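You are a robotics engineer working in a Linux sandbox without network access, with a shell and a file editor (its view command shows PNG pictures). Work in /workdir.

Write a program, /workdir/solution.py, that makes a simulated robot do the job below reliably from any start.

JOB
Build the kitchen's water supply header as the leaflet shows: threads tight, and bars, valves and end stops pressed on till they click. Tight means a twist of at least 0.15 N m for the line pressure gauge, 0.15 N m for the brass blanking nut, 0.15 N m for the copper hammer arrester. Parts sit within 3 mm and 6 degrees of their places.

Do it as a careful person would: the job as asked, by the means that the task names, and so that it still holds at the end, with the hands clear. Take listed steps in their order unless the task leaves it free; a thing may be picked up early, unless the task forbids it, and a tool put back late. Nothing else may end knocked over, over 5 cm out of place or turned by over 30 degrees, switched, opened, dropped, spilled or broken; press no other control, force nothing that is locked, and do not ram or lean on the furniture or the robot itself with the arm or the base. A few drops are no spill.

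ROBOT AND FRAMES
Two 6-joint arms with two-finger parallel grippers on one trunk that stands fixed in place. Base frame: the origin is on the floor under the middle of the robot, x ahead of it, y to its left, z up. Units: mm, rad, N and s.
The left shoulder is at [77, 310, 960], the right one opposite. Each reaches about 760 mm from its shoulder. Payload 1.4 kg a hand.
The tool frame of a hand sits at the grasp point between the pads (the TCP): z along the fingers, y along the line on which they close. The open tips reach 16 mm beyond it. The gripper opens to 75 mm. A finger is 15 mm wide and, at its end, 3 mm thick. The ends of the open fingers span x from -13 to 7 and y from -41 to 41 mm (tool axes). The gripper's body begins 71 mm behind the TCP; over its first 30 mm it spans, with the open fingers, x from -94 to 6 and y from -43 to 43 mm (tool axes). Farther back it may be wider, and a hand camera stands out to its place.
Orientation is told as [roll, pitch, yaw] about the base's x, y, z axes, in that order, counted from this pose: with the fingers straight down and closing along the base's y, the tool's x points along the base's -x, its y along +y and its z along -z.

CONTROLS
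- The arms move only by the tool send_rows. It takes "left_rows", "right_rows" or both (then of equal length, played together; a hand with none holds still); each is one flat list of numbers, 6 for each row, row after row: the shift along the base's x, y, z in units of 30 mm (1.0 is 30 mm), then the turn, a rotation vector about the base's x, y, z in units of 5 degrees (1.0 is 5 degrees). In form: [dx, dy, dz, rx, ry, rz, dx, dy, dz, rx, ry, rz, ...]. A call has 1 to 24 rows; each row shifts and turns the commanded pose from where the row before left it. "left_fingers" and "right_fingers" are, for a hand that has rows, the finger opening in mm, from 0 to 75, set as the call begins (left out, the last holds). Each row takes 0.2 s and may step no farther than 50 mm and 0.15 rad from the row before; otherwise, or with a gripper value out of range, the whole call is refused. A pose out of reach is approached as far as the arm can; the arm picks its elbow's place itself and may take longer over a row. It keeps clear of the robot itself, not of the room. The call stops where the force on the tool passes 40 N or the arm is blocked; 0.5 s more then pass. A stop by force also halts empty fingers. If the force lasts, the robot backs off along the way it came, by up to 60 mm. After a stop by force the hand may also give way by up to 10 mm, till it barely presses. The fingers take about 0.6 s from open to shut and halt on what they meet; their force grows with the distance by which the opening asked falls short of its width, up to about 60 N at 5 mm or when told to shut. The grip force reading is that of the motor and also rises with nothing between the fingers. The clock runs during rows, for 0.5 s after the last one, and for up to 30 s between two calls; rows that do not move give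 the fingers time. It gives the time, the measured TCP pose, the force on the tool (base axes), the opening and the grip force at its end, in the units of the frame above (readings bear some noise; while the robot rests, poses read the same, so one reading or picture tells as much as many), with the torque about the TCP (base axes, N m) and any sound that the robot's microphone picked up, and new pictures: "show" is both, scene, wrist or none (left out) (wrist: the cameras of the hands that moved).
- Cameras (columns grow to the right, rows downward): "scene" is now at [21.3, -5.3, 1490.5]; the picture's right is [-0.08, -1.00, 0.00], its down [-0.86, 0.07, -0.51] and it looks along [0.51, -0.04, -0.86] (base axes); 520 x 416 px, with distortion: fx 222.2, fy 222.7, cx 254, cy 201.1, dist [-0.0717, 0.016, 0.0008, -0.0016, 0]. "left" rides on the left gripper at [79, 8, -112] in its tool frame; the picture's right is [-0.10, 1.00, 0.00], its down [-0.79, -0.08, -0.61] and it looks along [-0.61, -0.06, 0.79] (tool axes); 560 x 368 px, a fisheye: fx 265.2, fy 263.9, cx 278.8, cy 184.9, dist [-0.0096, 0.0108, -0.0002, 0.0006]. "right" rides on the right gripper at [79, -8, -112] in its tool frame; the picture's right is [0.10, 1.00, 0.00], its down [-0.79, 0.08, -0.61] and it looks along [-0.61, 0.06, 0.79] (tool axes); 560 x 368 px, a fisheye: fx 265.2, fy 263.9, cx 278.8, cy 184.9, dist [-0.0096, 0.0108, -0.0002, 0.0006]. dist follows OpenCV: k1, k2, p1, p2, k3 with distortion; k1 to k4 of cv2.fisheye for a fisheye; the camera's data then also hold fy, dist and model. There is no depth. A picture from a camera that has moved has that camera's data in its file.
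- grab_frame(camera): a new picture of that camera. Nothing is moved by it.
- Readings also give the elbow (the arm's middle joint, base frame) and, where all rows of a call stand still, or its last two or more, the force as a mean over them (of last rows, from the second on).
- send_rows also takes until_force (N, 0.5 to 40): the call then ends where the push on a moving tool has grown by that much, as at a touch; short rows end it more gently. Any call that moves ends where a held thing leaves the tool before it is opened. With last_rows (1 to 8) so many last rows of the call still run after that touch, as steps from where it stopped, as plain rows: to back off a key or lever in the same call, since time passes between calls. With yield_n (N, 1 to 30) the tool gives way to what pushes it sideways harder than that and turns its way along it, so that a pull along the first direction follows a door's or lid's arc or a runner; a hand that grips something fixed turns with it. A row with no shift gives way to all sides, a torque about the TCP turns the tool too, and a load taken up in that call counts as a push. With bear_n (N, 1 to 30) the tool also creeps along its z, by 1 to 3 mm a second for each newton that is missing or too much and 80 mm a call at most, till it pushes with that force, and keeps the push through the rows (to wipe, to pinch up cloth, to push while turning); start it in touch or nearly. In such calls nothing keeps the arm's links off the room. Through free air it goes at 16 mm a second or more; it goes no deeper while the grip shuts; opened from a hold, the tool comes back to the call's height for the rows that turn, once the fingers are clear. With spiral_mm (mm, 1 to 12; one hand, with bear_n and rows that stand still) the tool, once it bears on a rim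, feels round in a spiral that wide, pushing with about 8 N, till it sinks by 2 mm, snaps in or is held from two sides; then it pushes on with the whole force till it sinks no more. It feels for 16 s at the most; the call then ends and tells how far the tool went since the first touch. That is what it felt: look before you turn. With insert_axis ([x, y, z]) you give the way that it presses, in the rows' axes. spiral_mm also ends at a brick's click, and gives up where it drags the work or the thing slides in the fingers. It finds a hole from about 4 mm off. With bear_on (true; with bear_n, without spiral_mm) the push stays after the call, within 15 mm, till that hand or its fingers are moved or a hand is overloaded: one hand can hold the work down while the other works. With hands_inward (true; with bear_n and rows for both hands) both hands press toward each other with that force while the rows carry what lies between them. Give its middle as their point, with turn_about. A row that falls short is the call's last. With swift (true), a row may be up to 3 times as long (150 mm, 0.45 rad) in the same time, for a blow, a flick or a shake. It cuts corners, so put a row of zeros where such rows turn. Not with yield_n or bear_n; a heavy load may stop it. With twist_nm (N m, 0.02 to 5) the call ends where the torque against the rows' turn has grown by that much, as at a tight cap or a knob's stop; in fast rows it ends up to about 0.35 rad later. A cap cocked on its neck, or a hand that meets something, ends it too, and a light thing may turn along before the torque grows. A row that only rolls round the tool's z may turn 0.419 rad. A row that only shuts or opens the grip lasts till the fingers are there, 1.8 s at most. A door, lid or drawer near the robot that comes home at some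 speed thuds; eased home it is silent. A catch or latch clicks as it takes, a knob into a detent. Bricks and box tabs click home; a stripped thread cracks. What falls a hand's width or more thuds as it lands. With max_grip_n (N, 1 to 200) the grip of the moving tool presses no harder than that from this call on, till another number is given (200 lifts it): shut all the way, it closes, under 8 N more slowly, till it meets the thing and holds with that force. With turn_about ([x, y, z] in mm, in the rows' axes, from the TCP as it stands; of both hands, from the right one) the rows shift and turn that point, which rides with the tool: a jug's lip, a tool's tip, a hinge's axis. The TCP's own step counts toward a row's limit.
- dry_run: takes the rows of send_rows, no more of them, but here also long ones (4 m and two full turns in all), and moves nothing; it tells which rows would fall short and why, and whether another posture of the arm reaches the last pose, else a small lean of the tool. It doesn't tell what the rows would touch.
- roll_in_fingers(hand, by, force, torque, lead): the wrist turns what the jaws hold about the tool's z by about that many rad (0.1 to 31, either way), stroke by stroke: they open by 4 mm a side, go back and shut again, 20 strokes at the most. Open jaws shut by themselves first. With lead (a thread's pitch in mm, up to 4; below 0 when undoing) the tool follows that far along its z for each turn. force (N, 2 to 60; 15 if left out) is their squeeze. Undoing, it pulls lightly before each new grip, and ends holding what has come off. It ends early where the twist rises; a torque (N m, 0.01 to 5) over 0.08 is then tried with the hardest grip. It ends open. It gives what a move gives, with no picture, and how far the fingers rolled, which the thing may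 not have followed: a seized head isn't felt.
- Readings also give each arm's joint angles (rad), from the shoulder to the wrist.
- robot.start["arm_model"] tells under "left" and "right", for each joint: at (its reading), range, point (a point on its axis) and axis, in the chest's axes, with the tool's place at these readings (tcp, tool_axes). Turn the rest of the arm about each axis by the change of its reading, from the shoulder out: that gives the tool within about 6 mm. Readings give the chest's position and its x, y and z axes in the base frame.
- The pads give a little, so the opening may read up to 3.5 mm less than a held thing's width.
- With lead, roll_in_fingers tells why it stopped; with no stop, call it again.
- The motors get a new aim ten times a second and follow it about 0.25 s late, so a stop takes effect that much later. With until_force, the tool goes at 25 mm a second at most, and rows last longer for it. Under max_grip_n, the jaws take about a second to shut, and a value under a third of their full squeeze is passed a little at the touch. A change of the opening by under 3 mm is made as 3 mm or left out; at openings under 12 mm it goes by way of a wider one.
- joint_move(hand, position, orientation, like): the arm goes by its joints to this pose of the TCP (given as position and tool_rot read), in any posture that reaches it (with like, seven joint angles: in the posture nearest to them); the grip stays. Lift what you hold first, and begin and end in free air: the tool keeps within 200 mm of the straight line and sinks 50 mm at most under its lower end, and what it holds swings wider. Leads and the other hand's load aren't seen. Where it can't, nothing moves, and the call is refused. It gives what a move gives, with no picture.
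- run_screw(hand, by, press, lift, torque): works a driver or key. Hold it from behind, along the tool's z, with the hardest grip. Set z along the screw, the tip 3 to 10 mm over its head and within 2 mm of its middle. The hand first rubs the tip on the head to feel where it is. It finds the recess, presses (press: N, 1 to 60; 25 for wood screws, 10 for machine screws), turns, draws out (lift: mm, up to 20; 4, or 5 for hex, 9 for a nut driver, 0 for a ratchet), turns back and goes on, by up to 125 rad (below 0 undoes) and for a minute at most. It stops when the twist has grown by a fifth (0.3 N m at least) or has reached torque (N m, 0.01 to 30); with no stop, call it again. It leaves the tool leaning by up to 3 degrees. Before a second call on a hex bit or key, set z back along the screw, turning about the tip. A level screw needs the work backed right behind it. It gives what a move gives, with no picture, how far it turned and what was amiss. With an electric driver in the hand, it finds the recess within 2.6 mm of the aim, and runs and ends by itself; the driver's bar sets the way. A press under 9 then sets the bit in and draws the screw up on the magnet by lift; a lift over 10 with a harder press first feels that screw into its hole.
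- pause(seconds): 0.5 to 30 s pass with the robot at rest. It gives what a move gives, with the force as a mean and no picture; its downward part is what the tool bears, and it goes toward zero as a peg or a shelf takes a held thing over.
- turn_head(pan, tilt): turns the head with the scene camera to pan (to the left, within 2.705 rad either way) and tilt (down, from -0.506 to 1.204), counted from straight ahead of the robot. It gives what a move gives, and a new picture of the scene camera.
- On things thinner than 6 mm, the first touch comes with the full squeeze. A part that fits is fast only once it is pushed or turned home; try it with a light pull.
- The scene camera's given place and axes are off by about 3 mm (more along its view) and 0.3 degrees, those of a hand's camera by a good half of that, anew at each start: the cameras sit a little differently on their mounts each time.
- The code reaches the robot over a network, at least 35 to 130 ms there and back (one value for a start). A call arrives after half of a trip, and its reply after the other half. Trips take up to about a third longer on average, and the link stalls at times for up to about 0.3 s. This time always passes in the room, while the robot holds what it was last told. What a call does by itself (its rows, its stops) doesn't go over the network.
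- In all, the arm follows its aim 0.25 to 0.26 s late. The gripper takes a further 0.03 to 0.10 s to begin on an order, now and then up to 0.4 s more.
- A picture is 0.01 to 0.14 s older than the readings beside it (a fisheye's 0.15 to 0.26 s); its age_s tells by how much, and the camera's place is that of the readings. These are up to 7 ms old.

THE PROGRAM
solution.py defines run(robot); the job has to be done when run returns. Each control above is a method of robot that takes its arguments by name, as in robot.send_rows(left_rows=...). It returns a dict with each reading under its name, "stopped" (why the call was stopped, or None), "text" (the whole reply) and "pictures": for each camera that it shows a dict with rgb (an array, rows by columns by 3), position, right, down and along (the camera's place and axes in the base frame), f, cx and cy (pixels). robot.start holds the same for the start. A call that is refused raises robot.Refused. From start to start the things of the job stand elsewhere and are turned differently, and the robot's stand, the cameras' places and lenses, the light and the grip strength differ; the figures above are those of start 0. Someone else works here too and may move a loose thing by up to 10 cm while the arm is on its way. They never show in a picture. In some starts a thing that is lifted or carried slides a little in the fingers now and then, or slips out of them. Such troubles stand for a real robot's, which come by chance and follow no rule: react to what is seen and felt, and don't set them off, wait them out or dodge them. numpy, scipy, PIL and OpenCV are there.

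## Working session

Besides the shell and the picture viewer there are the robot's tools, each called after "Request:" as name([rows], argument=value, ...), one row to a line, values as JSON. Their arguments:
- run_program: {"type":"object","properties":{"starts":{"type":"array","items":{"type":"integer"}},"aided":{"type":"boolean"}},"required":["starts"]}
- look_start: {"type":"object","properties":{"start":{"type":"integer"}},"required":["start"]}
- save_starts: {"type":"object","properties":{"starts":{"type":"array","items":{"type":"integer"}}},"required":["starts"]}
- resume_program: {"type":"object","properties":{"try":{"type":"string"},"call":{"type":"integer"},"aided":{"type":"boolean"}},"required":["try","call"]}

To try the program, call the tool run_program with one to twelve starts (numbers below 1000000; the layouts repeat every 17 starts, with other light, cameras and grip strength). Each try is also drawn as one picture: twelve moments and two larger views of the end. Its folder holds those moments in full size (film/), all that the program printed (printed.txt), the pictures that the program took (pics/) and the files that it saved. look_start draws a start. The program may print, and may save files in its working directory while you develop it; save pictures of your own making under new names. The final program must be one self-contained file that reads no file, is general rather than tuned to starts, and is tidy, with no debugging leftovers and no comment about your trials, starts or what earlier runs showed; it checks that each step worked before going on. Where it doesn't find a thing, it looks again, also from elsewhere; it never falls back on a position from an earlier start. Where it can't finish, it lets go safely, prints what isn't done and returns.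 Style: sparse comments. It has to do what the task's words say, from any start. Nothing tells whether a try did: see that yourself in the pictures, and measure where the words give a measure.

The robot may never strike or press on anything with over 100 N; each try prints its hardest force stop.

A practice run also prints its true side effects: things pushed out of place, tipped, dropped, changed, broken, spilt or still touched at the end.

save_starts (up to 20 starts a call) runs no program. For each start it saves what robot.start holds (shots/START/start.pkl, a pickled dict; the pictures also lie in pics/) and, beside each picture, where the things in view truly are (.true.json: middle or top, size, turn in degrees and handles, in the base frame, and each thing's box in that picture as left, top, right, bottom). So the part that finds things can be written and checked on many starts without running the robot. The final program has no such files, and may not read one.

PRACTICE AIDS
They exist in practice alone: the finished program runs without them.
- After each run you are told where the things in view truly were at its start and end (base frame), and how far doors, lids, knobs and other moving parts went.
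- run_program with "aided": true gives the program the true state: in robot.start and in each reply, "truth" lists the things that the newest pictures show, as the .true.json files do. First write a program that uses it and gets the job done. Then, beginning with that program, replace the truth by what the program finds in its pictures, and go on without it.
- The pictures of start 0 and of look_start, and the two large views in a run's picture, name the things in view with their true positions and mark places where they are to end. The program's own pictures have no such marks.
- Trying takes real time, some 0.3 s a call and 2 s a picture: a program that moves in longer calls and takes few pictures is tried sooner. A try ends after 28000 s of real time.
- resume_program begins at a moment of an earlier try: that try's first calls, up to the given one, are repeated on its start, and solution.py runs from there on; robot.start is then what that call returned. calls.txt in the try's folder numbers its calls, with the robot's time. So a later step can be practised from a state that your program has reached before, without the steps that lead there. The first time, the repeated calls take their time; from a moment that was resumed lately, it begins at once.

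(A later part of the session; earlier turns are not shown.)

```bash
cd /workdir; cat src/f_work.py
```

```text
# ---------------------------------------------------------------- handling

# How far over its seat a part first meets its mate, and below what height it has surely slipped in.
MATES = dict(bar=(21, 17), valve=(18, 14.8), pipe=(21, 15.5), stop=(18.6, 13.5),
             nut=(11.4, 9.9), gauge=(11.4, 9.9), arrester=(11.4, 9.9))
PITCH = 1.5
LEANING = [spread(0.2, [1.5, 1.5, 1]), spread([0.7, 0.7, 0.3], [4, 4, 1])]


class Lost(Trouble):
    """A thing isn't where it was thought to be."""

    def __init__(self, thing, how):
        super().__init__(f"the {thing.name} {how}")
        self.thing = thing


def orbit(T, centre, angle, step=8):
    count = int(abs(angle) / DEG / step + 0.99)
    return [upright(centre, a) @ pose(-centre) @ T for a in np.linspace(0, angle, count + 1)[1:]]


def downward(forces):
    return -np.outer(forces, np.eye(6)[2])


def offsets(thing, seat):
    """Where a part's foot, or both ends of a bar, lie from the seat."""
    points = np.outer((-120, 120) if thing.kind == "bar" else 0, EX)
    return apply(inverse(seat) @ thing.T, points) - points


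def height_over(thing, seat):
    return offsets(thing, seat)[:, 2].max()


def mated(thing, seat):
    play = dict(bar=6, stop=10).get(thing.kind, 4)
    return (stands(thing.T) and norm(offsets(thing, seat)[:, :2], axis=1).max() < play
            and height_over(thing, seat) < MATES[thing.kind][1])


def is_tight(twists):
    """Whether these twists beyond the free run, in N m, end well over what is asked."""
    return any(len(twists) >= count and np.mean(twists[-count:]) > least and twists[-1] > least
               for count, least in ((1, 0.4), (3, 0.27), (6, 0.19)))


def resting_doubts(thing):
    if thing.kind == "bar":
        return [spread([1, 1, 0.3], 0.3), spread([4, 4, 2], 2)]
    if abs(thing.T[2, 2]) > 0.95:
        return [spread([1, 1, 0.2], [0.3, 0.3, 2]), spread([4, 4, 1], [3, 3, 15])]
    arm = lever(-thing.T[:3, :3] @ thing.shape.middle)
    return [arm @ doubt @ arm.T for doubt in (spread([1, 1, 0.3], 2), spread([4, 4, 2], 8))]


def grip_doubt(arm, thing, slide, pivot, across):
    """A thing in the fingers may slide along the pads and pivot between them, but hardly move across them."""
    M = lever(thing.p - apply(arm.T, PINCH)) @ both(arm.T[:3, :3])
    return M @ spread([slide, across, slide], [across, pivot, across]) @ M.T


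class Hands(Rig):
    def __init__(self, robot):
        super().__init__(robot)
        self.known_grasps, self.unknown_ends, self.taken_from = {}, set(), None

    @property
    def board(self):
        return self.world.things[0]

    def go_home(self, arm):
        if norm(arm.T[:3, 3] - arm.home[:3, 3]) > 30:
            arm.go(arm.home, self.relief())

    def clear_for(self, arm):
        self.go_home(self.left if arm is self.right else self.right)

    def spot(self, shot, thing, doubts):
        """Tells if a shot shows a thing within one of these doubts about its pose, and learns from it."""
        frame, fits = thing.frame, []
        for level, doubt in enumerate(doubts):
            thing.frame = frame
            self.rehome(thing, thing.holder, doubt)
            found = self.world.match([shot], [thing], (6, 3, 1.5) if level else (3, 1.5))
            fits.append((quality(found) - 0.05 * level, thing.frame, found))
            if quality(found) > 0.58:
                break
        _, thing.frame, found = max(fits, key=lambda fit: fit[0])
        if quality(found) > 0.38:
            self.world.accept(found)
        else:
            thing.frame = frame
        self.trace("spot", thing, [round(100 * quality(fit[2])) for fit in fits])
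        return quality(found) > 0.38

    def find_lever(self, shot, thing):
        """Turns a valve about its axis where a shot shows its lever elsewhere than expected."""
        T, scenery, spins, scores = thing.frame.value, self.world.scenery(shot), np.arange(-12, 13) * 4 * DEG, []
        for spin in spins:
            thing.frame.value = T @ upright(0, spin)
            outline = Outline(shot, thing, scenery, 2)
            black = (outline.paints == PAINT["black"]).any(0)
            scores.append((outline.scores(np.zeros((1, 6)), 2.5)[0] - 0.3) @ black if black.any() else 0)
        thing.frame.value = T
        self.trace("lever", thing, spins[np.argmax(scores)] / DEG, max(scores), max(scores[11:14]))
        if max(scores) > max(scores[11:14]) + 4:
            turn = both(thing.T[:3, :3])
            self.rehome(thing, thing.holder, turn @ spread(0.3, [0.5, 0.5, 5]) @ turn.T)
            thing.frame.value = thing.frame.value @ upright(0, spins[np.argmax(scores)])
            self.world.accept(self.world.match([shot], [thing], (3, 1.5)))

    def get_bearings(self, shot, near):
        """Learns from the things around. Where they fit badly, the arm has strayed from its model and is placed anew."""
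        arm, world = shot.arm, self.world
        found, base = world.match([shot], near), arm.base
        if quality(found) < 0.52:
            arm.base = world.add(Frame(base.value), spread(4, 0.1), [(base, np.eye(6))])
            again = world.match([shot], near, (6, 3, 1.5))
            self.trace("bearings", arm, round(100 * quality(found)), round(100 * quality(again)), sum(s.count for s in again))
            if quality(again) > max(quality(found) + 0.1, 0.5):
                found = again
            else:
                arm.base = base
        world.accept([s for s in found if s.held > 0.4 * s.count])

    def look(self, arm, doubts):
        """Takes a picture of the things that are in doubt and of what stands around. Tells if it shows the first."""
        shot = self.shoot(arm)
        self.get_bearings(shot, [t for t in self.world.things if t not in doubts and norm(t.p - arm.T[:3, 3]) < 200 + t.shape.reach])
        seen = [self.spot(shot, thing, levels) for thing, levels in doubts.items()]
        for thing in itertools.compress(doubts, seen):
            if thing.kind == "valve":
                self.find_lever(shot, thing)
        self.settle()
        self.shown(shot, list(doubts))
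        return seen[0]

    def grasps(self, thing):
        key = thing.name, stands(thing.T)
        if key not in self.known_grasps:
            self.known_grasps[key] = Grasps(thing, key[1])
        return self.known_grasps[key]

    def plan(self, thing, goal, toll=2):
        starts = [thing.T]
        if not stands(thing.T) and (thing in self.unknown_ends):
            starts.append(end_over_end(thing, thing.T))
        return first_leg(self.arms, thing, starts, self.grasps(thing), goal, self.board, self.relief([thing]), toll)

    def swap_ends(self, thing):
        self.attach(thing, thing, end_over_end(thing, thing.T), spread(0.1, 0.1))

    def opening(self, arm, thing, poses):
        """The finger gap that leaves the most room around a thing."""
        relief, width = self.relief([thing]), span(thing, inverse(thing.T) @ poses[0])
        spares = np.array([7, 10, 14, 18, 24, 30][:6 if stands(thing.T) else 4])
        fingers = [hand_points(width + spare, arm.sign)[:FINGER_POINTS] for spare in spares]
        room = np.minimum(spares / 2, [relief.clearance(carried(np.array(poses), points)).min() + 2 for points in fingers])
        return min(75, width + spares[np.argmax(room + spares / 100)])

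    def reach(self, arm, thing, grasp, gap):
        """Brings the open fingers around a thing, if a look from above it finds it in place."""
        self.clear_for(arm)
        relief, tool = self.relief(), thing.T @ grasp
        top = apply(thing.T, thing.shape.corners)[:, 2].max() - apply(tool, PINCH)[2]
        way = np.array(arm.way_out(tool, relief, arm.skin(gap), 3)[:max(4, int(top / 9) + 5)])
        arm.go(way[-1], relief, gap)
        if not self.look(arm, {thing: resting_doubts(thing)}):
            raise Lost(thing, "isn't where it was")
        if stands(thing.T) and thing.kind not in ("bar", "valve"):
            grasp = upright(0, heading((inverse(thing.T) @ tool)[:3, 1]) - heading(grasp[:3, 1])) @ grasp
        way = [shifted(thing.T @ grasp, T[:3, 3] - tool[:3, 3]) for T in way[::-1]]
        tool = way[-1]
        if self.leeway(arm, tool, [thing]) < -1:
            raise Trouble(f"the {thing.name} has to be taken another way")
        arm.play_path(subdivide([arm.T, way[0]], 12, 6) + way[1:], rest=1, free=True)
        arm.creep(tool, 1.4, point=PINCH)

    def take(self, arm, thing, grasp):
        self.reach(arm, thing, grasp, self.opening(arm, thing, [thing.T @ grasp]))
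        arm.set_fingers(0)
        self.taken_from = thing.T
        doubt = grip_doubt(arm, thing, 0.3, 0.5, 1.2) if stands(thing.T) else grip_doubt(arm, thing, 1, 2, 2)
        self.rehome(thing, arm, doubt + spread(0.01, [0.01, 0.01, 1.5]))
        self.check_grip(arm)

    def check_grip(self, arm):
        thing = arm.load
        if arm.gap < min(WIDTHS[thing.kind], span(thing, inverse(thing.frame.value))) - 7:
            self.rehome(thing, None, spread(1, 1))
            raise Lost(thing, "isn't in the fingers")

    def check_load(self, arm, mate=None):
        self.check_grip(arm)
        thing = arm.load
        doubts = {thing: [grip_doubt(arm, thing, *level) for level in ((0.4, 0.5, 0.2), (5, 3, 0.7), (12, 12, 3))]}
        if mate and mate.kind == "pipe":
            doubts[mate] = LEANING
        if not self.look(arm, doubts):
            raise Trouble(f"the {thing.name} can't be made out in the fingers")

    def release(self, arm, T):
        """Takes the force off the held thing, lets go of it and rises clear."""
        thing = arm.load
        arm.push(T, [0, 0, -WEIGHTS[thing.kind]], 2 + int(abs(arm.wrench[2]) / 5))
        gap = self.opening(arm, thing, [T])
        self.rehome(thing, None, spread(0.7, 1))
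        arm.wrench = np.zeros(6)
        arm.set_fingers(gap)
        self.withdraw(arm, T)

    def withdraw(self, arm, T):
        way = arm.way_out(T, self.relief(), arm.skin(), 3)
        arm.play_path(way[1:] or way, rest=1, free=True)

    @staticmethod
    def holding(arm, T, height=0.0, aside=0.0):
        """The tool's pose that puts the held thing at this pose, or over it."""
        return shifted(T, EZ * height + aside) @ inverse(arm.load.frame.value)

    def leeway(self, arm, tools, without=()):
        """The lesser of the joints' ease and of the room around the hand, at each of these poses."""
        return np.minimum(arm.ease(tools), arm.room(tools, self.relief(without), hand_points(arm.gap + 7 * arm.shut, arm.sign)))

    def set_down(self, arm, T):
        thing = arm.load
        arm.go(self.holding(arm, T, 14), self.relief())
        self.check_load(arm)
        if self.leeway(arm, self.holding(arm, T, 3)) < 0:
            raise Trouble(f"the {thing.name} sits badly in the fingers")
        self.land(arm, T)

    def land(self, arm, T):
        thing = arm.load
        arm.follow([self.holding(arm, T, 4)], mm=4, free=True)
        arm.play_path([self.holding(arm, T, h) for h in (2, 0, -1, -1)], downward([0, 0, 1, 2]))
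        self.release(arm, self.holding(arm, T))
        T = shifted(T, (apply(thing.T, thing.shape.middle) - apply(T, thing.shape.middle)) * [1, 1, 0])
        self.attach(thing, self.board, T, spread([1.2, 1.2, 0.4], [0.2, 0.2, 2]))
        if not self.look(arm, {thing: resting_doubts(thing)}):
            raise Lost(thing, "didn't stay where it was put")

    def put_away(self, arm):
        """Sets the held thing down wherever the present grip allows."""
        thing = arm.load
        choices = rests(thing, self.board, self.relief(), True) + [(self.taken_from, np.where(YAWS > 0, np.inf, 20))]
        poses = np.array([T @ SPINS for T, _ in choices]).reshape(-1, 4, 4)
        tools = poses @ inverse(thing.frame.value)
        costs = np.ravel([extra for _, extra in choices]) + 30 / np.maximum(self.leeway(arm, tools), 0.01) + tools[:, 2, 2]
        arm.go(self.holding(arm, poses[costs.argmin()], 14), self.relief())
        self.land(arm, poses[costs.argmin()])

    def descend(self, arm, T):
        """Comes straight down to where the held thing should meet its mate, and bears on it lightly."""
        arm.follow([shifted(T, EZ * 4)], mm=4, free=True)
        arm.creep(shifted(T, EZ * 4), point=arm.load.frame.value[:3, 3])
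        if arm.load.kind == "bar":
            depths, forces = (-1.5, 1, 3, 5, 8, 10), (0, 0, 0.5, 1, 1, 1)
        else:
            depths, forces = (-1.5, 1, 1, 1, 1, 1), (0, 0, 1, 2.5, 4, 4)
        arm.play_path([shifted(T, -EZ * depth) for depth in depths], downward(forces), rest=1)

    def lower(self, arm, place, mate):
        """Brings the held thing down on its mate, trying around the aim till it slips in."""
        thing = arm.load
        lip, hover = MATES[thing.kind][0], 20 if thing.kind == "stop" else 11
        arm.go(self.holding(arm, place(), lip + hover), self.relief())
        for attempt in range(12):
            self.check_load(arm, mate)
            if self.leeway(arm, self.holding(arm, place(), 3)) < 0:
                raise Trouble(f"the {thing.name} sits badly in the fingers")
            sight = unit(thing.p - arm.stance.carry(arm.mount)[0][:3, 3])
            aside = rot(EZ * heading(sight)) @ (RING[9 * attempt % 20] * [2, 1, 0]) * np.clip(0.3 * (attempt - 1), 0, 1.8)
            if mate.kind == "pipe":
                aside += (apply(mate.T, 2 * mate.shape.middle) - place()[:3, 3]) * [1, 1, 0]
            T = self.holding(arm, place(), lip, aside)
            self.descend(arm, T)
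            self.trace("lower", thing, attempt, aside, difference(thing.T, place()))
            self.check_load(arm)
            self.trace("lower", thing, attempt, aside, difference(thing.T, place()))
            if mated(thing, place()):
                return
            # A picture tells the distance of a held thing poorly; the height at which it met the rim tells it better.
            error = lip + 0.4 - height_over(thing, place())
            if thing.kind != "bar" and 0.8 < abs(error) < 6:
                shift = 0.7 * error * sight / min(sight[2], -0.4)
                thing.frame.value = shifted(thing.frame.value, shift @ arm.T[:3, :3])
            arm.push(T, [0, 0, 0], 2)
            arm.follow([shifted(T, EZ * hover)], mm=6, free=True, rest=1)
        raise Trouble(f"the {thing.name} doesn't go in")

    def press(self, arm, place):
        """Pushes the held thing home, harder and harder till it clicks; a pipe only has to reach its stop."""
        thing, loose = arm.load, False
        if thing.kind == "bar" and thing not in self.clicked:
            arm.follow([self.holding(arm, place(), 8)], mm=4, free=True)
            self.check_load(arm)
            arm.creep(self.holding(arm, place(), 7), 1.0, point=thing.frame.value[:3, 3])
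        T = self.holding(arm, place())
        try:
            for force in (4, 9, 14, 19, 24, 28, 32):
                path = blend(arm.T, T, 3) + [T] * 2 if force == 4 else [T] * 3
                forces = np.linspace(-arm.wrench[2], force, len(path) + 1)[1:] if force > 4 else (1, 1, 1, 2.5, 4)
                arm.play_path(path, downward(forces), rest=1)
                self.trace("press", thing, force, arm.force, difference(thing.T, place()))
                loose |= force == 9 and thing.kind == "valve" and height_over(thing, place()) < 2.5
                if thing in self.clicked or thing.kind == "pipe" and force >= 9 or loose and force >= 19:
                    break
        except Stopped as stop:
            print(f"pressing the {thing.name}: {stop}")
        self.check_grip(arm)
        self.release(arm, T)

    def catch_thread(self, arm, place):
        """Gives the held part a first turn while bearing on it."""
        path = np.array(orbit(self.holding(arm, place(), height_over(arm.load, place())), place()[:3, 3], -60 * DEG, 6))
        path = path[:max(2, np.cumprod(self.leeway(arm, path) > 1.5).sum())]
        arm.play_path(path, downward([4] * len(path)))
        self.check_load(arm)
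        self.release(arm, path[-1])

    def best_stroke(self, thing, seat):
        grasps, relief, choices = self.grasps(thing), self.relief([thing]), []
        for arm in self.arms:
            costs = grasps.base + np.maximum(*(grasps.around(arm, upright(p), relief) for p in (thing.p, seat[:3, 3])))
            for steps in (3, 4, 6, 9, 12):
                stroke = over_stroke(costs, steps)
                choices.append((stroke.min() + 20 / steps, arm, grasps.poses[best(stroke)], YAWS[steps]))
        return min(choices, key=lambda choice: choice[0])[1:]

    def stroke(self, arm, start, centre, angle, twists, free_twist):
        """Grips and turns clockwise, noting the twist. Once the free twist is given, it goes in short pieces and ends where it is tight."""
        arm.set_fingers(0)
        path = orbit(start, centre, -angle, 8 if free_twist is None else 4)
        for piece in [[start] + path] if free_twist is None else [path[i:i + 2] for i in range(0, len(path), 2)]:
            arm.play_path(piece, downward([3] * len(piece)))
            twists.append(arm.torque[2] + cross(arm.T[:3, 3] - centre, arm.force)[2] / 1000)
            self.trace("turn", arm, difference(arm.T, piece[-1]), arm.torque[2] * 10, twists[-1] * 10, arm.force, arm.gap)
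            if free_twist is not None and is_tight(np.array(twists) - free_twist):
                return piece[-1], True
        return path[-1], False

    def screw(self, thing, place):
        """Turns a part that has caught its thread, stroke by stroke, till it is tight twice in a row."""
        arm, grasp, angle = self.best_stroke(thing, place())
        height = height_over(thing, place())
        start = pose(place()[:3, 3] + EZ * height) @ grasp
        gap = self.opening(arm, thing, orbit(start, place()[:3, 3], -angle))
        self.trace("stroke", thing, arm.side, apply(grasp, PINCH), angle / DEG, gap)
        self.reach(arm, thing, inverse(thing.T) @ start, gap)
        free, last, lowest, idle, was_tight = [0.08], [], np.inf, 0, False
        for count in itertools.count(1):
            centre = place()[:3, 3]
            start = pose(centre + EZ * max(height, 0)) @ grasp
            arm.creep(start, 3, point=PINCH)
            if height < 1:
                end, tight = self.stroke(arm, start, centre, angle, last, min(np.median(free), 0.15))
            else:
                end, tight = self.stroke(arm, start, centre, angle, free, None)
            turned = wrap(heading(start[:3, 1]) - heading(end[:3, 1]))
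            arm.push(end, [0, 0, 0], 1, fingers=gap)
            arm.play_path([end] + orbit(end, centre, turned), rest=1, free=True)
            height, idle = height - PITCH * turned / (2 * np.pi), idle + turned
            thing.frame.value = upright([*thing.p[:2], centre[2] + height], heading(thing.T[:3, 0]) - turned)
            if count % 4 == 0 or height < 1.5:
                doubts = [spread([0.3, 0.3, 1], [1, 1, 15]), spread(2, [3, 3, 20])]
                if not self.look(arm, {thing: doubts}) or not mated(thing, place()):
                    raise Lost(thing, "has left its thread")
                height = height_over(thing, place())
                if height < lowest - 0.5:
                    lowest, idle = height, 0
            self.trace("screw", thing, count, height, int(tight), idle / DEG, np.median(free) * 10)
            if tight and was_tight or idle > 3.2 * np.pi:
                break
            was_tight = tight
        self.withdraw(arm, start)
        if height > 1.2:
            raise Trouble(f"the {thing.name} doesn't run down its thread")
```

```bash
cd /workdir; cat src/g_find.py src/h_job.py
```

```text
# ---------------------------------------------------------------- finding

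GRID = np.stack(np.meshgrid(np.arange(250, 790, 5.0), np.arange(-680, 681, 5.0), [0], indexing="ij"), -1).reshape(-1, 3)
FLATS = ("board", "tray")
HEAD_VIEWS = ((0, 0.95), (0.3, 1.1), (-0.3, 0.85))
BOARD_VIEWS = ((-60, 90, 172, -30, 12), (10, 60, 142, -55, 42), (30, 70, 122, 5, 42), (-20, 10, 102, -25, 30), (-170, 130, 122, -45, 5))
TRAY_VIEWS = ((40, -10, 150, -30, 35), (30, 30, 150, 30, 30), (-70, 20, 150, 0, 5), (-140, -40, 130, 25, 0), (-110, 90, 130, -30, 5))
SLOTS = list(zip(np.linspace(-112, 112, 5), ("red", "blue", "blue", "red", "blue")))
TRAY_SEATS = (
    [("bar", "red", upright([10, 70, 0.5])), ("arrester", "", upright([84.3, -2, 0.4]))]
    + [("stop", "", upright([x, -72, 0.4])) for x, _ in SLOTS],
    [("bar", "blue", upright([10.3, -70.3, 0.6]))]
    + [("valve", colour, upright([x + 0.4, 2, 0.4], -np.pi / 2)) for x, colour in SLOTS]
    + [("pipe", colour, upright([x, 68, 0])) for x, colour in SLOTS])


def attitudes(thing):
    """The ways in which a thing may rest, with its first mark over the origin."""
    yaws = np.arange(-12, 13, 4) * DEG if thing.kind in FLATS else YAWS if thing.kind == "bar" else [0]
    turns = [rot(EZ * yaw) for yaw in yaws]
    if thing.kind == "bar":
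        turns += [turn @ rot(EX * side * np.pi / 2) for turn in turns for side in (1, -1)]
    elif thing.kind not in FLATS:
        tips, yaws = ((66, 90), YAWS[::3]) if thing.kind == "gauge" else ((90,), YAWS[:18:3])
        turns += [rot(EZ * yaw) @ rot(EY * tip * DEG) @ rot(EZ * np.pi / 2) for yaw in yaws for tip in tips]
        turns += [rot(EX * np.pi)] * (thing.kind == "gauge")
    return [pose([*-(R @ thing.shape.marks[0][1])[:2], -(thing.shape.corners @ R[2]).min()], R) for R in turns]


def variants(thing, T):
    """The poses that fill about the same room as this one."""
    spins = dict(valve=YAWS[::3], nut=YAWS[:6:3], gauge=YAWS[:6:3], arrester=YAWS[:6:3]).get(thing.kind, [0])
    one_way = thing.kind in ("valve", "gauge", "bar") or thing.kind == "arrester" and stands(T)
    return [end @ upright(0, spin) for end in ([T] if one_way else [T, end_over_end(thing, T)]) for spin in spins]


class Colours:
    """What a shot shows of each paint, outside of the things that are known."""

    def __init__(self, shot, world):
        self.shot, self.view, self.maps = shot, inverse(shot.camera()[0]), {}
        self.open = np.ones(shot.rgb.shape[:2], np.uint8)
        for _, shape, T in world.scenery(shot):
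            for corners, (_, paint, *_) in zip(shape.parts, shape.solids):
                X = apply(T, (corners[:, None] + corners).reshape(-1, 3) / 2 if len(corners) == 8 else corners)
                if paint not in (PAINT["wood"], PAINT["green"]) and (X[:, 2] > 5).any():
                    cv2.fillConvexPoly(self.open, cv2.convexHull(np.round(shot.lens.project(X[X[:, 2] > 5])).astype(np.int32)), 0)
        self.open = cv2.erode(self.open, np.ones((3, 3), np.uint8))
        self.tints = cv2.GaussianBlur(colour_features(shot.rgb), (0, 0), 1.5 if shot.arm else 0.6)
        seen, rows, columns = self.pixels(GRID[::7] + EZ * BENCH_HEIGHT)
        around = self.tints[rows[seen], columns[seen]]
        around = around[norm(around - TINTS[PAINT["bench"]], axis=1) < 0.3]
        self.bench = np.median(np.vstack([around, TINTS[PAINT["bench"]]]), 0)

    def pixels(self, points):
        X = apply(self.view, points)
        uv = self.shot.lens.project(X)
        seen = self.shot.shows(uv) & (X[..., 2] > 5)
        columns, rows = np.moveaxis(np.round(uv * seen[..., None]).astype(int), -1, 0)
        return seen & (self.open[rows, columns] > 0), rows, columns

    def likeness(self, paint, points):
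        if paint not in self.maps:
            weights = np.float32([1, 1, 1 if paint in (PAINT["white"], PAINT["black"]) else 0.3])
            want, step = (TINTS[paint] - TINTS[PAINT["bench"]]) * weights, (self.tints - self.bench) * weights
            along = step @ unit(want)
            self.maps[paint] = (np.clip(2 * along / norm(want) - 0.3, 0, 1)
                                * np.clip(5 * along / (norm(step, axis=2) + 1e-6) - 3.6, 0, 1)).astype(np.float32)
        seen, rows, columns = self.pixels(points)
        return np.array([self.maps[paint][rows, columns] * seen, seen])


def colour_votes(thing, colours, floor):
    """Poses of a thing for which the shots show its paints, each with a score; the best first."""
    def score(marks, T, cells):
        like, seen = sum(np.max([c.likeness(paint, cells + apply(T, point)) for paint in paints], 0)
                         for c in colours for paints, point in marks)
        return like / (seen + 0.5 * len(marks))

    marks, votes, likely = thing.shape.marks, [], {}
    halo = [(marks[0][0], point) for point in RING[::3] * (thing.shape.reach + 15)]
    for number, T in enumerate(attitudes(thing)):
        height = round(apply(T, marks[0][1])[2] / 4)
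        if height not in likely:
            first = score(marks[:1], T, floor)
            likely[height] = floor[np.argsort(-first)[:min(1500, (first > 0.1).sum())]]
        cells = likely[height]
        scores = score(marks, T, cells) - score(halo, pose(apply(T, thing.shape.middle) * [1, 1, 0]), cells)
        votes += [(s, number, shifted(T, cell)) for s, cell in zip(scores, cells) if s > 0.12]
    return sorted(votes, key=lambda vote: -vote[0])


def candidates(thing, colours, floor):
    """The best poses of a thing by colour, spot by spot."""
    votes = colour_votes(thing, colours, floor)
    middles = np.reshape([apply(T, thing.shape.middle)[:2] for *_, T in votes], (-1, 2))
    left = np.ones(len(votes), bool)
    while left.any():
        top = left.argmax()
        near = left & (norm(middles - middles[top], axis=1) < max(22, 0.7 * thing.shape.reach))
        left &= ~near
        poses = {}
        for i in np.flatnonzero(near):
            if votes[i][0] > 0.7 * votes[top][0]:
                poses.setdefault(votes[i][1], votes[i][2])
        yield apply(votes[top][2], thing.shape.middle), list(poses.values())


def merit(sightings):
    return sum(s.held - 0.3 * s.count for s in sightings)


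def convincing(sightings):
    return [s for s in sightings if s.held > 0.35 * s.count]


def new_thing(kind, colour="", frame=None):
    return Thing(kind, colour, SHAPES[kind](colour) if colour else SHAPES[kind](), frame)


class Finder(Hands):
    def floor(self):
        """The grid of spots, each at the height of the bench, tray or board there."""
        x, y, _ = (GRID - self.board.p).T
        grid = GRID[(x > -255) & (x < np.where(abs(y) < 455, 150, 230)) & (abs(y) < 600)] + EZ * BENCH_HEIGHT
        for flat in (t for t in self.world.things if t.kind in FLATS):
            grid[(abs(apply(inverse(flat.T), grid)) < flat.shape.parts[0].max(0))[:, :2].all(1), 2] = flat.p[2]
        return grid

    def find_flat(self, shots, kind, shape, seats=()):
        """Finds the board or a tray in the last overview; a tray comes with the parts that it should hold."""
        world, shot, fits = self.world, shots[-1], []
        spots = candidates(Thing(kind, "", shape), [Colours(shot, world)], GRID + EZ * BENCH_HEIGHT)
        for _, (T, *_) in itertools.islice(spots, 3):
            things = [Thing(kind, "", shape, world.add(Frame(T), spread([12, 12, 0.7], [0.05, 0.05, 3])))]
            for part, colour, seat in seats:
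                link = things[0].frame, lever(T[:3, :3] @ seat[:3, 3])
                doubt = spread([0.8, 0.8, 0.3], [0.1, 0.1, 0.3 if part == "bar" else 15])
                things.append(new_thing(part, colour, world.add(Frame(T @ seat), doubt, [link])))
            fits.append((things, world.match([shot], things, (3, 1.5))))
        things, sightings = max(fits, key=lambda fit: merit(fit[1]), default=((), ()))
        self.trace("flat", things[0], [round(quality(f[1]) * 100) for f in fits])
        if quality(sightings) > 0.35:
            world.things += things
            world.accept(convincing(sightings))
        self.settle(shots)
        return quality(sightings) > 0.35

    def learn(self, shot, widths=()):
        self.world.accept(convincing(self.world.match([shot], self.world.things, widths)))

    def review(self, shots):
        """Fits everything to all these shots anew, and drops the parts that they don't show."""
        world = self.world
        found = [s for shot in shots for s in world.match([shot], world.things)]
        for thing in world.things[:]:
            q = quality([s for s in found if s.thing is thing and s.shot.arm])
            self.trace("review", thing, round(q * 100))
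            if thing.kind not in FLATS and q < 0.42:
                world.things.remove(thing)
        world.sightings = []
        world.accept([s for s in convincing(found) if s.thing in world.things])
        self.settle(shots)

    def survey(self):
        """Finds the board and the trays, and learns the arms' errors from close views of them."""
        for arm in self.arms:
            arm.follow([shifted(arm.T, EZ * max(0, 950 - arm.T[2, 3])), arm.home])
        flats = [("board", board_shape()), *(("tray", tray_shape(i), TRAY_SEATS[i]) for i in (0, 1))]
        shots = []
        for view in HEAD_VIEWS:
            if flats:
                shots.append(self.overview(*view))
            while flats and self.find_flat(shots, *flats[0]):
                flats.pop(0)
        if flats:
            raise Trouble(f"a {flats[0][0]} is nowhere in sight")
        trays = [t for t in self.world.things if t.kind == "tray"]
        for arm in self.arms:
            tray = max(trays, key=lambda t: arm.sign * t.p[1])
            for middle, views in ((self.board.p, BOARD_VIEWS), (tray.p, TRAY_VIEWS)):
                for x, y, z, yaw, tilt in views:
                    poses = (tool_pose(middle + [x, arm.sign * y, z], arm.sign * yaw * DEG, t * DEG) for t in range(tilt, 66, 5))
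                    for T in itertools.islice((T for T in poses if arm.ease(T) > 7), 1):
                        arm.follow([T], rest=1)
                        shots.append(self.shoot(arm))
                        self.learn(shots[-1], (6, 3, 1.5))
            arm.follow([arm.home])
        self.review(shots)
        return shots

    def viewpoints(self, point):
        """An arm, and two poses from which its camera has a close, free view of a point."""
        relief = self.relief()
        ways = np.array(list(itertools.product((0, 45, 90), np.arange(0, 51, 5) * DEG, YAWS)))
        poses = np.array([tool_pose(point, yaw, tilt) @ pose([-20, 0, -100 - 25 * tilt - extra]) for extra, tilt, yaw in ways])
        choices = []
        for arm in self.arms:
            eyes = (poses @ arm.given_mount)[:, :3, 3]
            sight = point + (eyes - point)[:, None] * np.linspace(0.05, 0.8, 40)[:, None]
            costs = ways[:, 0] / 60 + ways[:, 1] ** 2 + 3 * (relief.over(sight)[..., 0] > sight[..., 2]).any(1)
            costs[(arm.ease(poses) < 3) | (arm.room(poses, relief, arm.skin(75)) < 15)] = np.inf
            first = costs.argmin()
            again = costs + 3 * np.maximum(1 - norm(eyes - eyes[first], axis=1) / 150, 0)
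            choices.append((costs.min() + again.min(), arm, poses[[first, again.argmin()]]))
        cost, arm, views = min(choices, key=lambda choice: choice[0])
        return arm, views if np.isfinite(cost) else []

    def close_shots(self, point, count=2):
        arm, views = self.viewpoints(point)
        shots = []
        for T in views[:count]:
            self.clear_for(arm)
            arm.go(T, self.relief(), 75)
            shots.append(self.shoot(arm))
            self.learn(shots[-1])
        return shots

    def fit(self, thing, poses, shots, widths):
        """Fits a thing's outline from each of these poses; gives the best pose, its frame and its sightings."""
        fits = []
        for T in poses:
            if abs(T[2, 2]) > 0.99 and thing.kind != "bar":
                doubt = spread([3, 3, 0.7], [0.3, 0.3, 15])
            else:
                arm = lever(-T[:3, :3] @ thing.shape.middle)
                doubt = arm @ spread([4, 4, 3], 5 if thing.kind == "bar" else 12) @ arm.T
            thing.frame = self.world.add(Frame(T), doubt)
            found = self.world.match(shots, [thing], widths)
            fits.append((found[0].shot.camera()[0] @ found[0].T if found else T, thing.frame, found))
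        return max(fits, key=lambda fit: merit(fit[2]))

    def make_out(self, thing, poses, shots):
        T, *_ = self.fit(thing, poses, shots, (3, 1.5))
        return self.fit(thing, variants(thing, T), shots, (1.5,))[1:]

    def take_in(self, thing, poses, shots):
        """Tells if these close shots show the thing at one of these poses, and takes it in if so."""
        thing.frame, found = self.make_out(thing, poses, shots)
        twin = dict(nut="stop", stop="nut").get(thing.kind)
        rival = self.make_out(new_thing(twin), poses, shots)[1] if twin and quality(found) > 0.43 else []
        self.trace("examine", thing, thing.p, thing.T[:3, 2], len(poses), round(quality(found) * 100), round(merit(found)), round(merit(rival)))
        seen = quality(found) > 0.43 and merit(found) > max(merit(rival), 15)
        if seen:
            self.world.things.append(thing)
            self.world.accept(found)
        return seen

    def spots(self, thing, shots, point, radius, count):
        """The likeliest spots for a thing around a point, by the colours in these shots."""
        floor = self.floor()
        floor = floor[norm((floor - point)[:, :2], axis=1) < radius + thing.shape.reach]
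        return list(itertools.islice(candidates(thing, [Colours(s, self.world) for s in shots], floor), count)) if shots else []

    def searches(self):
        """Sets of shots of the whole bench, each more thorough than the last."""
        for view in HEAD_VIEWS[:2]:
            for arm in self.arms:
                self.go_home(arm)
            yield [self.overview(*view)]
        for side, x in itertools.product((1, -1), (-160, 30)):
            yield [shot for y in (40, 200, 360, 500)
                   for shot in self.close_shots(np.array([self.board.p[0] + x, side * y, BENCH_HEIGHT + 20]), 1)]

    def find(self, thing, shots=()):
        """Looks for a thing: where it was last seen, around there or in these shots, and then everywhere."""
        centre, radius, tried = self.board.p, np.inf, []
        if thing.frame:
            last = thing.T
            centre, radius = apply(last, thing.shape.middle), 130
            shots = self.close_shots(centre)
            if shots and self.take_in(thing, [last], shots):
                return self.settle()
        if thing.kind == "valve":
            self.unknown_ends.add(thing)
        for wide in itertools.chain([shots], self.searches()):
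            for point, _ in self.spots(thing, wide, centre, radius, 3):
                if all(norm(point - other) > 20 for other in tried):
                    tried.append(point)
                    close = self.close_shots(point)
                    seen = any(self.take_in(thing, poses, close) for _, poses in self.spots(thing, close, point, 30, 2))
                    self.settle(shots)
                    if seen:
                        return
            radius = np.inf
        thing.frame = None
        raise Trouble(f"the {thing.name} can't be found")
# ---------------------------------------------------------------- the job

OUTLETS = (("red", 1), ("red", 0), ("blue", 1), ("blue", 2), ("blue", 0))
STEPS = ([("bar", "red", None), ("bar", "blue", None), ("nut", "red", 2), ("gauge", "blue", 3)]
         + [("valve", *outlet) for outlet in OUTLETS] + [("arrester", "red", 3)]
         + [(kind, *outlet) for kind in ("pipe", "stop") for outlet in OUTLETS])
SEAT_OVER_VALVE = dict(pipe=37.0, stop=93.4)
DOUBTS_ON_MATE = dict(bar=spread([0.8, 0.8, 1], 0.4), valve=spread([0.4, 0.4, 1], [0.7, 0.7, 3]),
                      pipe=spread([0.3, 0.3, 0.4], [2, 2, 5]), stop=spread([2, 2, 0.7], [2, 2, 5]))


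def part_for(step):
    kind, row, _ = step
    return kind, row if kind in ("bar", "valve", "pipe") else ""


def describe(step):
    kind, row, port = step
    return f"the {row} bar" if port is None else f"the {kind} at port {port + 1} of the {row} bar"


class Job(Finder):
    def __init__(self, robot):
        super().__init__(robot)
        self.parts, self.fitted = [], {}

    def take_stock(self):
        shots = self.survey()
        self.parts = [t for t in self.world.things if t.kind not in FLATS]
        missing = [part_for(step) for step in STEPS]
        for thing in self.parts:
            missing.remove((thing.kind, thing.colour))
        # Parts with colours of their own come first, so that their brass isn't taken for the nut or a stop.
        for part in sorted(missing, key=lambda part: ("bar", "arrester", "gauge", "valve", "pipe", "nut", "stop").index(part[0])):
            self.parts.append(new_thing(*part))
            try:
                self.find(self.parts[-1], shots)
            except Trouble as trouble:
                self.recover(trouble)
        self.settle()

    def mate(self, step):
        kind, row, port = step
        if kind == "bar":
            return self.board
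        return self.fitted[dict(pipe=("valve", row, port), stop=("pipe", row, port)).get(kind, ("bar", row, None))]

    def seat(self, step):
        kind, row, port = step
        if kind == "bar":
            return self.board.T @ upright([ROW if row == "red" else -ROW, 0, 8.4], -np.pi / 2)
        if kind in SEAT_OVER_VALVE:
            return upright(apply(self.fitted["valve", row, port].T, EZ * SEAT_OVER_VALVE[kind]))
        return self.mate(step).T @ upright([PORTS[port], 0, 27.8], -np.pi / 2)

    def in_place(self, thing, seat):
        off, turn = offsets(thing, seat), rotvec((inverse(seat) @ thing.T)[:3, :3])
        self.trace("check", thing, off, turn / DEG)
        if thing.kind == "pipe":
            return mated(thing, seat) and off[0, 2] < 3
        return (norm(off[:, :2], axis=1).max() < 2.7 and off[:, 2].max() < (2.8 if thing in self.clicked else 1.8)
                and angle_between(thing.T[:3, 2], EZ) < 5.5 * DEG and (thing.kind == "stop" or abs(turn[2]) < 5 * DEG))

    def choose(self, step):
        """The loose part for this step that is the easiest to bring."""
        loose = [t for t in self.parts if (t.kind, t.colour) == part_for(step) and t not in self.fitted.values()]
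        known = [t for t in loose if t in self.world.things]
        handy = [t for t in known if stands(t.T)] or known or loose[:1]
        return handy[0] if len(handy) == 1 else min(handy, key=lambda t: self.plan(t, self.seat(step)).cost)

    def fetch(self, thing, step):
        """Takes a part in a grip that suits its seat. Gives the arm, and the place as it is known at any time."""
        for toll in (2, 3, 4, 6, 8, 12, 16, 24):
            leg = self.plan(thing, self.seat(step), toll)
            self.trace("leg", thing, leg)
            if not np.isfinite(leg.cost):
                break
            if leg.start[:3, 2] @ thing.T[:3, 2] < 0:
                self.swap_ends(thing)
            spin = inverse(self.seat(step)) @ leg.end
            self.take(leg.arm, thing, leg.grasp)
            if leg.final:
                return leg.arm, lambda: self.seat(step) @ spin
            self.set_down(leg.arm, leg.end)
        raise Trouble(f"there is no way to take the {thing.name}")

    def push_on(self, thing, step):
        started = mated(thing, self.seat(step))
        if not started:
            self.clicked.discard(thing)
        arm, place = self.fetch(thing, step)
        if not started:
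            self.lower(arm, place, self.mate(step))
        self.press(arm, place)
        self.attach(thing, self.mate(step), place(), DOUBTS_ON_MATE[thing.kind])
        doubts = {thing: [spread(0.1, 0.1), spread([2, 2, 5], 1 if thing.kind == "bar" else 4)]}
        if thing.kind == "stop":
            doubts[self.mate(step)] = LEANING
        if not self.look(arm, doubts):
            raise Lost(thing, "didn't stay on")
        if not self.in_place(thing, self.seat(step)):
            raise Trouble(f"the {thing.name} isn't home")
        if thing.kind != "pipe" and thing not in self.clicked:
            # A valve looks alike at both ends, but the wrong one slides home without a click.
            if thing.kind == "valve":
                self.swap_ends(thing)
                self.unknown_ends.discard(thing)
            raise Trouble(f"the {thing.name} hasn't clicked")

    def screw_on(self, thing, step):
        if not mated(thing, self.seat(step)):
            arm, place = self.fetch(thing, step)
            self.lower(arm, place, self.mate(step))
            self.catch_thread(arm, place)
        self.screw(thing, lambda: self.seat(step))

    def empty_hand(self, arm):
        if arm.load:
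            arm.set_fingers(0)
            self.check_grip(arm)
            self.put_away(arm)
        elif arm.shut:
            self.let_go(arm)

    def let_go(self, arm):
        if arm.load:
            self.rehome(arm.load, None, spread(2, 3))
        arm.set_fingers(arm.gap + 10)
        self.withdraw(arm, arm.T)

    def recover(self, trouble, tries=3):
        """Gets both hands empty and clear."""
        print(trouble)
        if isinstance(trouble, Lost) and trouble.thing in self.world.things:
            self.world.things.remove(trouble.thing)
        try:
            for arm in self.arms:
                if tries:
                    self.empty_hand(arm)
                elif arm.shut:
                    self.let_go(arm)
        except Trouble as further:
            if tries:
                self.recover(further, tries - 1)

    def mount(self, step):
        thing = self.choose(step)
        for _ in range(7):
            try:
                if thing not in self.world.things:
                    self.find(thing)
                (self.screw_on if thing.kind in THREADED else self.push_on)(thing, step)
                self.fitted[step] = thing
                return
            except Trouble as trouble:
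                self.recover(trouble)
        raise Trouble(f"{describe(step)} won't go on")

    def build(self):
        if not self.parts:
            self.take_stock()
            self.trace("save", "stock")
        for step in STEPS:
            if step not in self.fitted:
                self.mount(step)
                self.trace("save", step)
        for arm in self.arms:
            self.go_home(arm)


def run(robot):
    job = Job(robot)
    try:
        job.build()
    except Trouble as trouble:
        print(trouble)
    left = [describe(step) for step in STEPS if step not in job.fitted]
    print("Not done: " + ", ".join(left) if left else "The header is built.")
```

```bash
cd /workdir; cat dev/harness.py dev/core.py; grep -E "TURN|TRUTH" runs/028_start85/log.txt | cut -c1-250
```

```text
from core import *
import core,io,sys,traceback
SKIP=('taken','stops so far','stopped in','left_','right_','chest','head','time','left joints','right joints','truth')
def notes(r): return [l for l in r['text'].split('\n') if not l.startswith(SKIP)]
class Tap:
    """Logs calls; counts them for checkpoints."""
    def __init__(s,robot,n=0,verbose=False):
        s._r=robot;s.start=robot.start;s.Refused=robot.Refused;s.n=n;s.f=open('calls.pkl','wb');s.verbose=verbose;s.last=None;s.truth=None;s.t=0
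        s._log('start',{},robot.start)
    def _log(s,name,kw,r):
        d={k:v for k,v in r.items() if k!='pictures'}
        d['pictures']={c:{**{k:v for k,v in p.items() if k!='rgb'},'png':cv2.imencode('.png',p['rgb'])[1]} for c,p in (r.get('pictures') or {}).items()}
        pickle.dump((s.n,name,kw,d),s.f);s.f.flush()
    def __getattr__(s,name):
        def f(**kw):
            s.n+=1;r=getattr(s._r,name)(**kw);s._log(name,kw,r);s.last=r;s.t=r.get('time',s.t)
            if r.get('truth'):s.truth=r['truth']
            if s.verbose and name!='grab_frame' and (notes(r) or r['stopped']):print(f'  #{s.n}',r['stopped'] or '',notes(r))
            return r
        return f
def readlog(path):
    out=[];f=open(path+'/calls.pkl','rb')
    while True:
        try:n,name,kw,d=pickle.load(f)
        except Exception:return out
        for p in d['pictures'].values():p['rgb']=cv2.imdecode(p.pop('png'),1)
        out.append((n,name,kw,d))
def save(job,name):
    robot=job.robot;job.robot=None;k=job.known_grasps;job.known_grasps={}
    Shot.__getstate__=lambda s:{**s.__dict__,'blurs':{}}
    pickle.dump((robot.n,job),open(f'ck_{name}.pkl','wb'));job.robot=robot;job.known_grasps=k
    print(f'== checkpoint {name} at call {robot.n} t={robot.t} cpu',round(time.process_time()),flush=True)
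def hands(path,robot=None,cls=None):
    n,job=pickle.load(open(path if path.startswith('/') else '/workdir/runs/'+path,'rb'))
    job.robot=Tap(robot,n,True) if robot else None
    job.__class__=Job;job.known_grasps={}
    for k,v in dict(clicked=set(),unknown_ends={t for t in job.world.things if t.kind=='valve' and not stands(t.T)}).items():job.__dict__.setdefault(k,v)
    for a in job.arms:a.__dict__.setdefault('shut',False)
    for t in {*job.world.things,*job.__dict__.get('parts',())}:
        t.shape=board_shape() if t.kind=='board' else tray_shape(len(t.shape.parts)>4) if t.kind=='tray' else new_thing(t.kind,t.colour).shape
    return job
def pr(*a): print(*[np.round(x,1) if isinstance(x,(np.ndarray,float,np.floating)) else x for x in a],flush=True)
def d6(A,B): return difference(A,B)*[1,1,1,57.3,57.3,57.3]
def named(rig,n,k=0): return [t for t in rig.world.things if t.name==n][k]
def yt(T): return round(heading(cross(T[:3,1],EZ))/DEG),round(np.arctan2(-T[2,0],-T[2,2])/DEG),*([round(np.arcsin(T[2,1])/DEG)] if abs(T[2,1])>.05 else [])
def leg(L,t): pr('LEG',t.name,L.arm.side,L.final,L.cost,'h',apply(L.grasp,PINCH),'from',yt(L.start@L.grasp),'to',yt(L.end@L.grasp),L.end[:3,3],L.end[:3,2])
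SPOTS={}
def terr(s,t):
    tr=getattr(s.robot,'truth',None);tr=tr.get('things') if isinstance(tr,dict) else tr
    c=apply(t.T,t.shape.corners);c=(c.min(0)+c.max(0))/2
    C=[x for x in tr or () if t.kind in x['name'] and t.colour in x['name'] and 'centre' in x]
    if not C:return []
    x=min(C,key=lambda x:norm(c-x['centre']))
    return ['err',c-x['centre'],'tilt',x.get('tilt')] if norm(c-x['centre'])<25 else []
def _shown(s,shot,things):
    cv2.imwrite(f'ov_{s.robot.n:04d}_{shot.arm.side}.jpg',draw(s.world,shot),[cv2.IMWRITE_JPEG_QUALITY,80])
    for t in things:
        pr(f'  #{s.robot.n} look',t.name,'q',SPOTS.get(t),t.p,rotvec(t.T[:3,:3])/DEG,*(['inhand',apply(inverse(t.frame.value),PINCH),yt(inverse(t.frame.value))] if t.holder else []),*terr(s,t))
def _trace(s,tag,t,*a):
    if tag=='save':return save(s,t if isinstance(t,str) else '%02d'%STEPS.index(t))
    if tag=='leg':return leg(a[0],t)
    if tag=='spot':SPOTS[t]=a[0];return
    if tag=='review':return print(t.name,a[0],end='; ')
    pr(f'  #{s.robot.n} t={s.robot.t}',tag,getattr(t,'name',None) or t.side,*[x*[1,1,1,57.3,57.3,57.3] if np.shape(x)==(6,) and tag!='check' else np.ravel(x) if np.ndim(x)>1 else x for x in a])
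Hands.trace=_trace;Hands.shown=_shown
def full(robot,ck=None,then=None,upto=None,most=7,until=2000):
    out=sys.stdout;sys.stdout=open('log.txt','w',buffering=1);t0=time.time()
    job=hands(ck,robot,Job) if ck else Job(Tap(robot,0,True))
    if upto:
        mount=Job.mount
        def limited(s,step):
            if STEPS.index(step)>upto or os.path.exists('/workdir/HALT'):raise KeyboardInterrupt
            mount(s,step)
        Job.mount=limited
    rec=Job.recover;count=[0]
    def recover(s,e,*a):
        print(f'!! #{s.robot.n} t={s.robot.t}',repr(e));print(f'#{s.robot.n}',str(e)[:90],file=out)
        count[0]+=1
        if os.path.exists('/workdir/HALT') or count[0]>most or s.robot.t>until:raise KeyboardInterrupt
        rec(s,e,*a)
    Job.recover=recover
    try: (then or Job.build)(job)
    except Trouble as e: print('GAVE UP',e,file=out)
    except KeyboardInterrupt: pass
    except Exception: traceback.print_exc(file=sys.stdout);print(traceback.format_exc()[-500:],file=out)
    import resource
    print('DONE',len(job.fitted),'of',len(STEPS),'t',job.robot.t,'cpu',round(time.process_time()),'real',round(time.time()-t0),'MB',resource.getrusage(0).ru_maxrss//1024,file=out)
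def freefit(job,a,tag=''):
    w=job.world;shot=job.shoot(a);C0=shot.camera()[0]
    m=w.add(Frame(C0.copy()),spread(8,2));s2=copy.copy(shot);s2.mount,s2.arm=m,None
    near=[t for t in w.things if norm(t.p-a.T[:3,3])<400 and 'bar' not in t.name and not t.holder]
    S=convincing(w.match([s2],near,(6,3,1.5)))
    vals=[u.value for u in w.unknowns];away=w.away.copy()
    w.accept(S);C=m.value
    for u,v in zip(w.unknowns,vals):u.value=v
    w.sightings=[];w.away=away;w.covariance=None;job.settle()
    pr(tag,job.robot.n,job.robot.t,a.side,a.q/DEG,(a.chain.solve(a.aim)-a.q)/DEG,'q',round(quality(S)*100),d6(C,C0))
import os,glob
os.environ.setdefault('OMP_NUM_THREADS','1');os.environ.setdefault('OPENBLAS_NUM_THREADS','1')
for _f in sorted(glob.glob('/workdir/src/*.py')): exec(compile(open(_f).read(),_f,'exec'))
import pickle,time
np.set_printoptions(precision=2,suppress=True,linewidth=200)
cv2.setNumThreads(1)
def draw(w,shot,things=None,s=2,crop=None):
    im=cv2.resize(np.ascontiguousarray((255*(np.asarray(shot.rgb,np.float32)[...,::-1]/255)**.8).astype(np.uint8)),None,fx=s,fy=s,interpolation=cv2.INTER_CUBIC)
    for o in w.outlines([shot],things or w.things):
        o.find_edges(3);o.pull(np.zeros(6),0)
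        for uv,h in zip(o.uv,o.held):
            cv2.circle(im,tuple(np.round(((uv+.5)*s-.5)*16).astype(int)),16 if s>2 else 12,(0,255,0) if h>.5 else (255,0,255),-1,cv2.LINE_AA,4)
    if shot.arm: im=im[::-1,::-1]
    if crop: im=im[crop[1]*s:crop[3]*s,crop[0]*s:crop[2]*s]
    return np.ascontiguousarray(im)
TRUTH [([582.0, 30.0, 823.0], -89.0)]
TURN [ 0.3  0.7 -1.9] [ 0.2 -1.1  0.9 -0.1  0.1 -0.9] [([582.0, 29.0, 823.0], -85.0)]
TURN [-0.2 -0.2 -1.2] [ 0.2 -0.4 -0.1 -0.4  0.  -0.9] [([582.0, 29.0, 823.0], -78.0)]
TURN [ 0.6  1.5 -1.3] [ 0.2 -0.5  0.7 -0.2 -0.  -1.1] [([582.0, 28.0, 823.0], -71.0)]
TURN [ 0.8  1.6 -2.8] [ 0.1 -0.6  0.6 -0.1 -0.1 -0.8] [([582.0, 27.0, 823.0], -67.0)]
TRUTH [([582.0, 27.0, 823.0], -67.0)]
TURN [0.6 1.2 1.2] [-0.1  0.1  0.6 -0.4 -0.3  0.9] [([582.0, 28.0, 823.0], -73.0)]
TURN [0.6 0.9 1.5] [ 0.3  0.1  0.2 -0.2 -0.1  0.9] [([582.0, 29.0, 823.0], -80.0)]
TURN [1.4 1.6 2.6] [ 0.5  0.5  0.8 -0.5 -0.2  0.8] [([582.0, 30.0, 823.0], -87.0)]
TURN [-0.1 -0.4  1.2] [ 0.   0.3 -0.2 -0.5 -0.   0.8] [([582.0, 30.0, 823.0], -91.0)]
TRUTH [([582.0, 30.0, 823.0], -91.0)]
```

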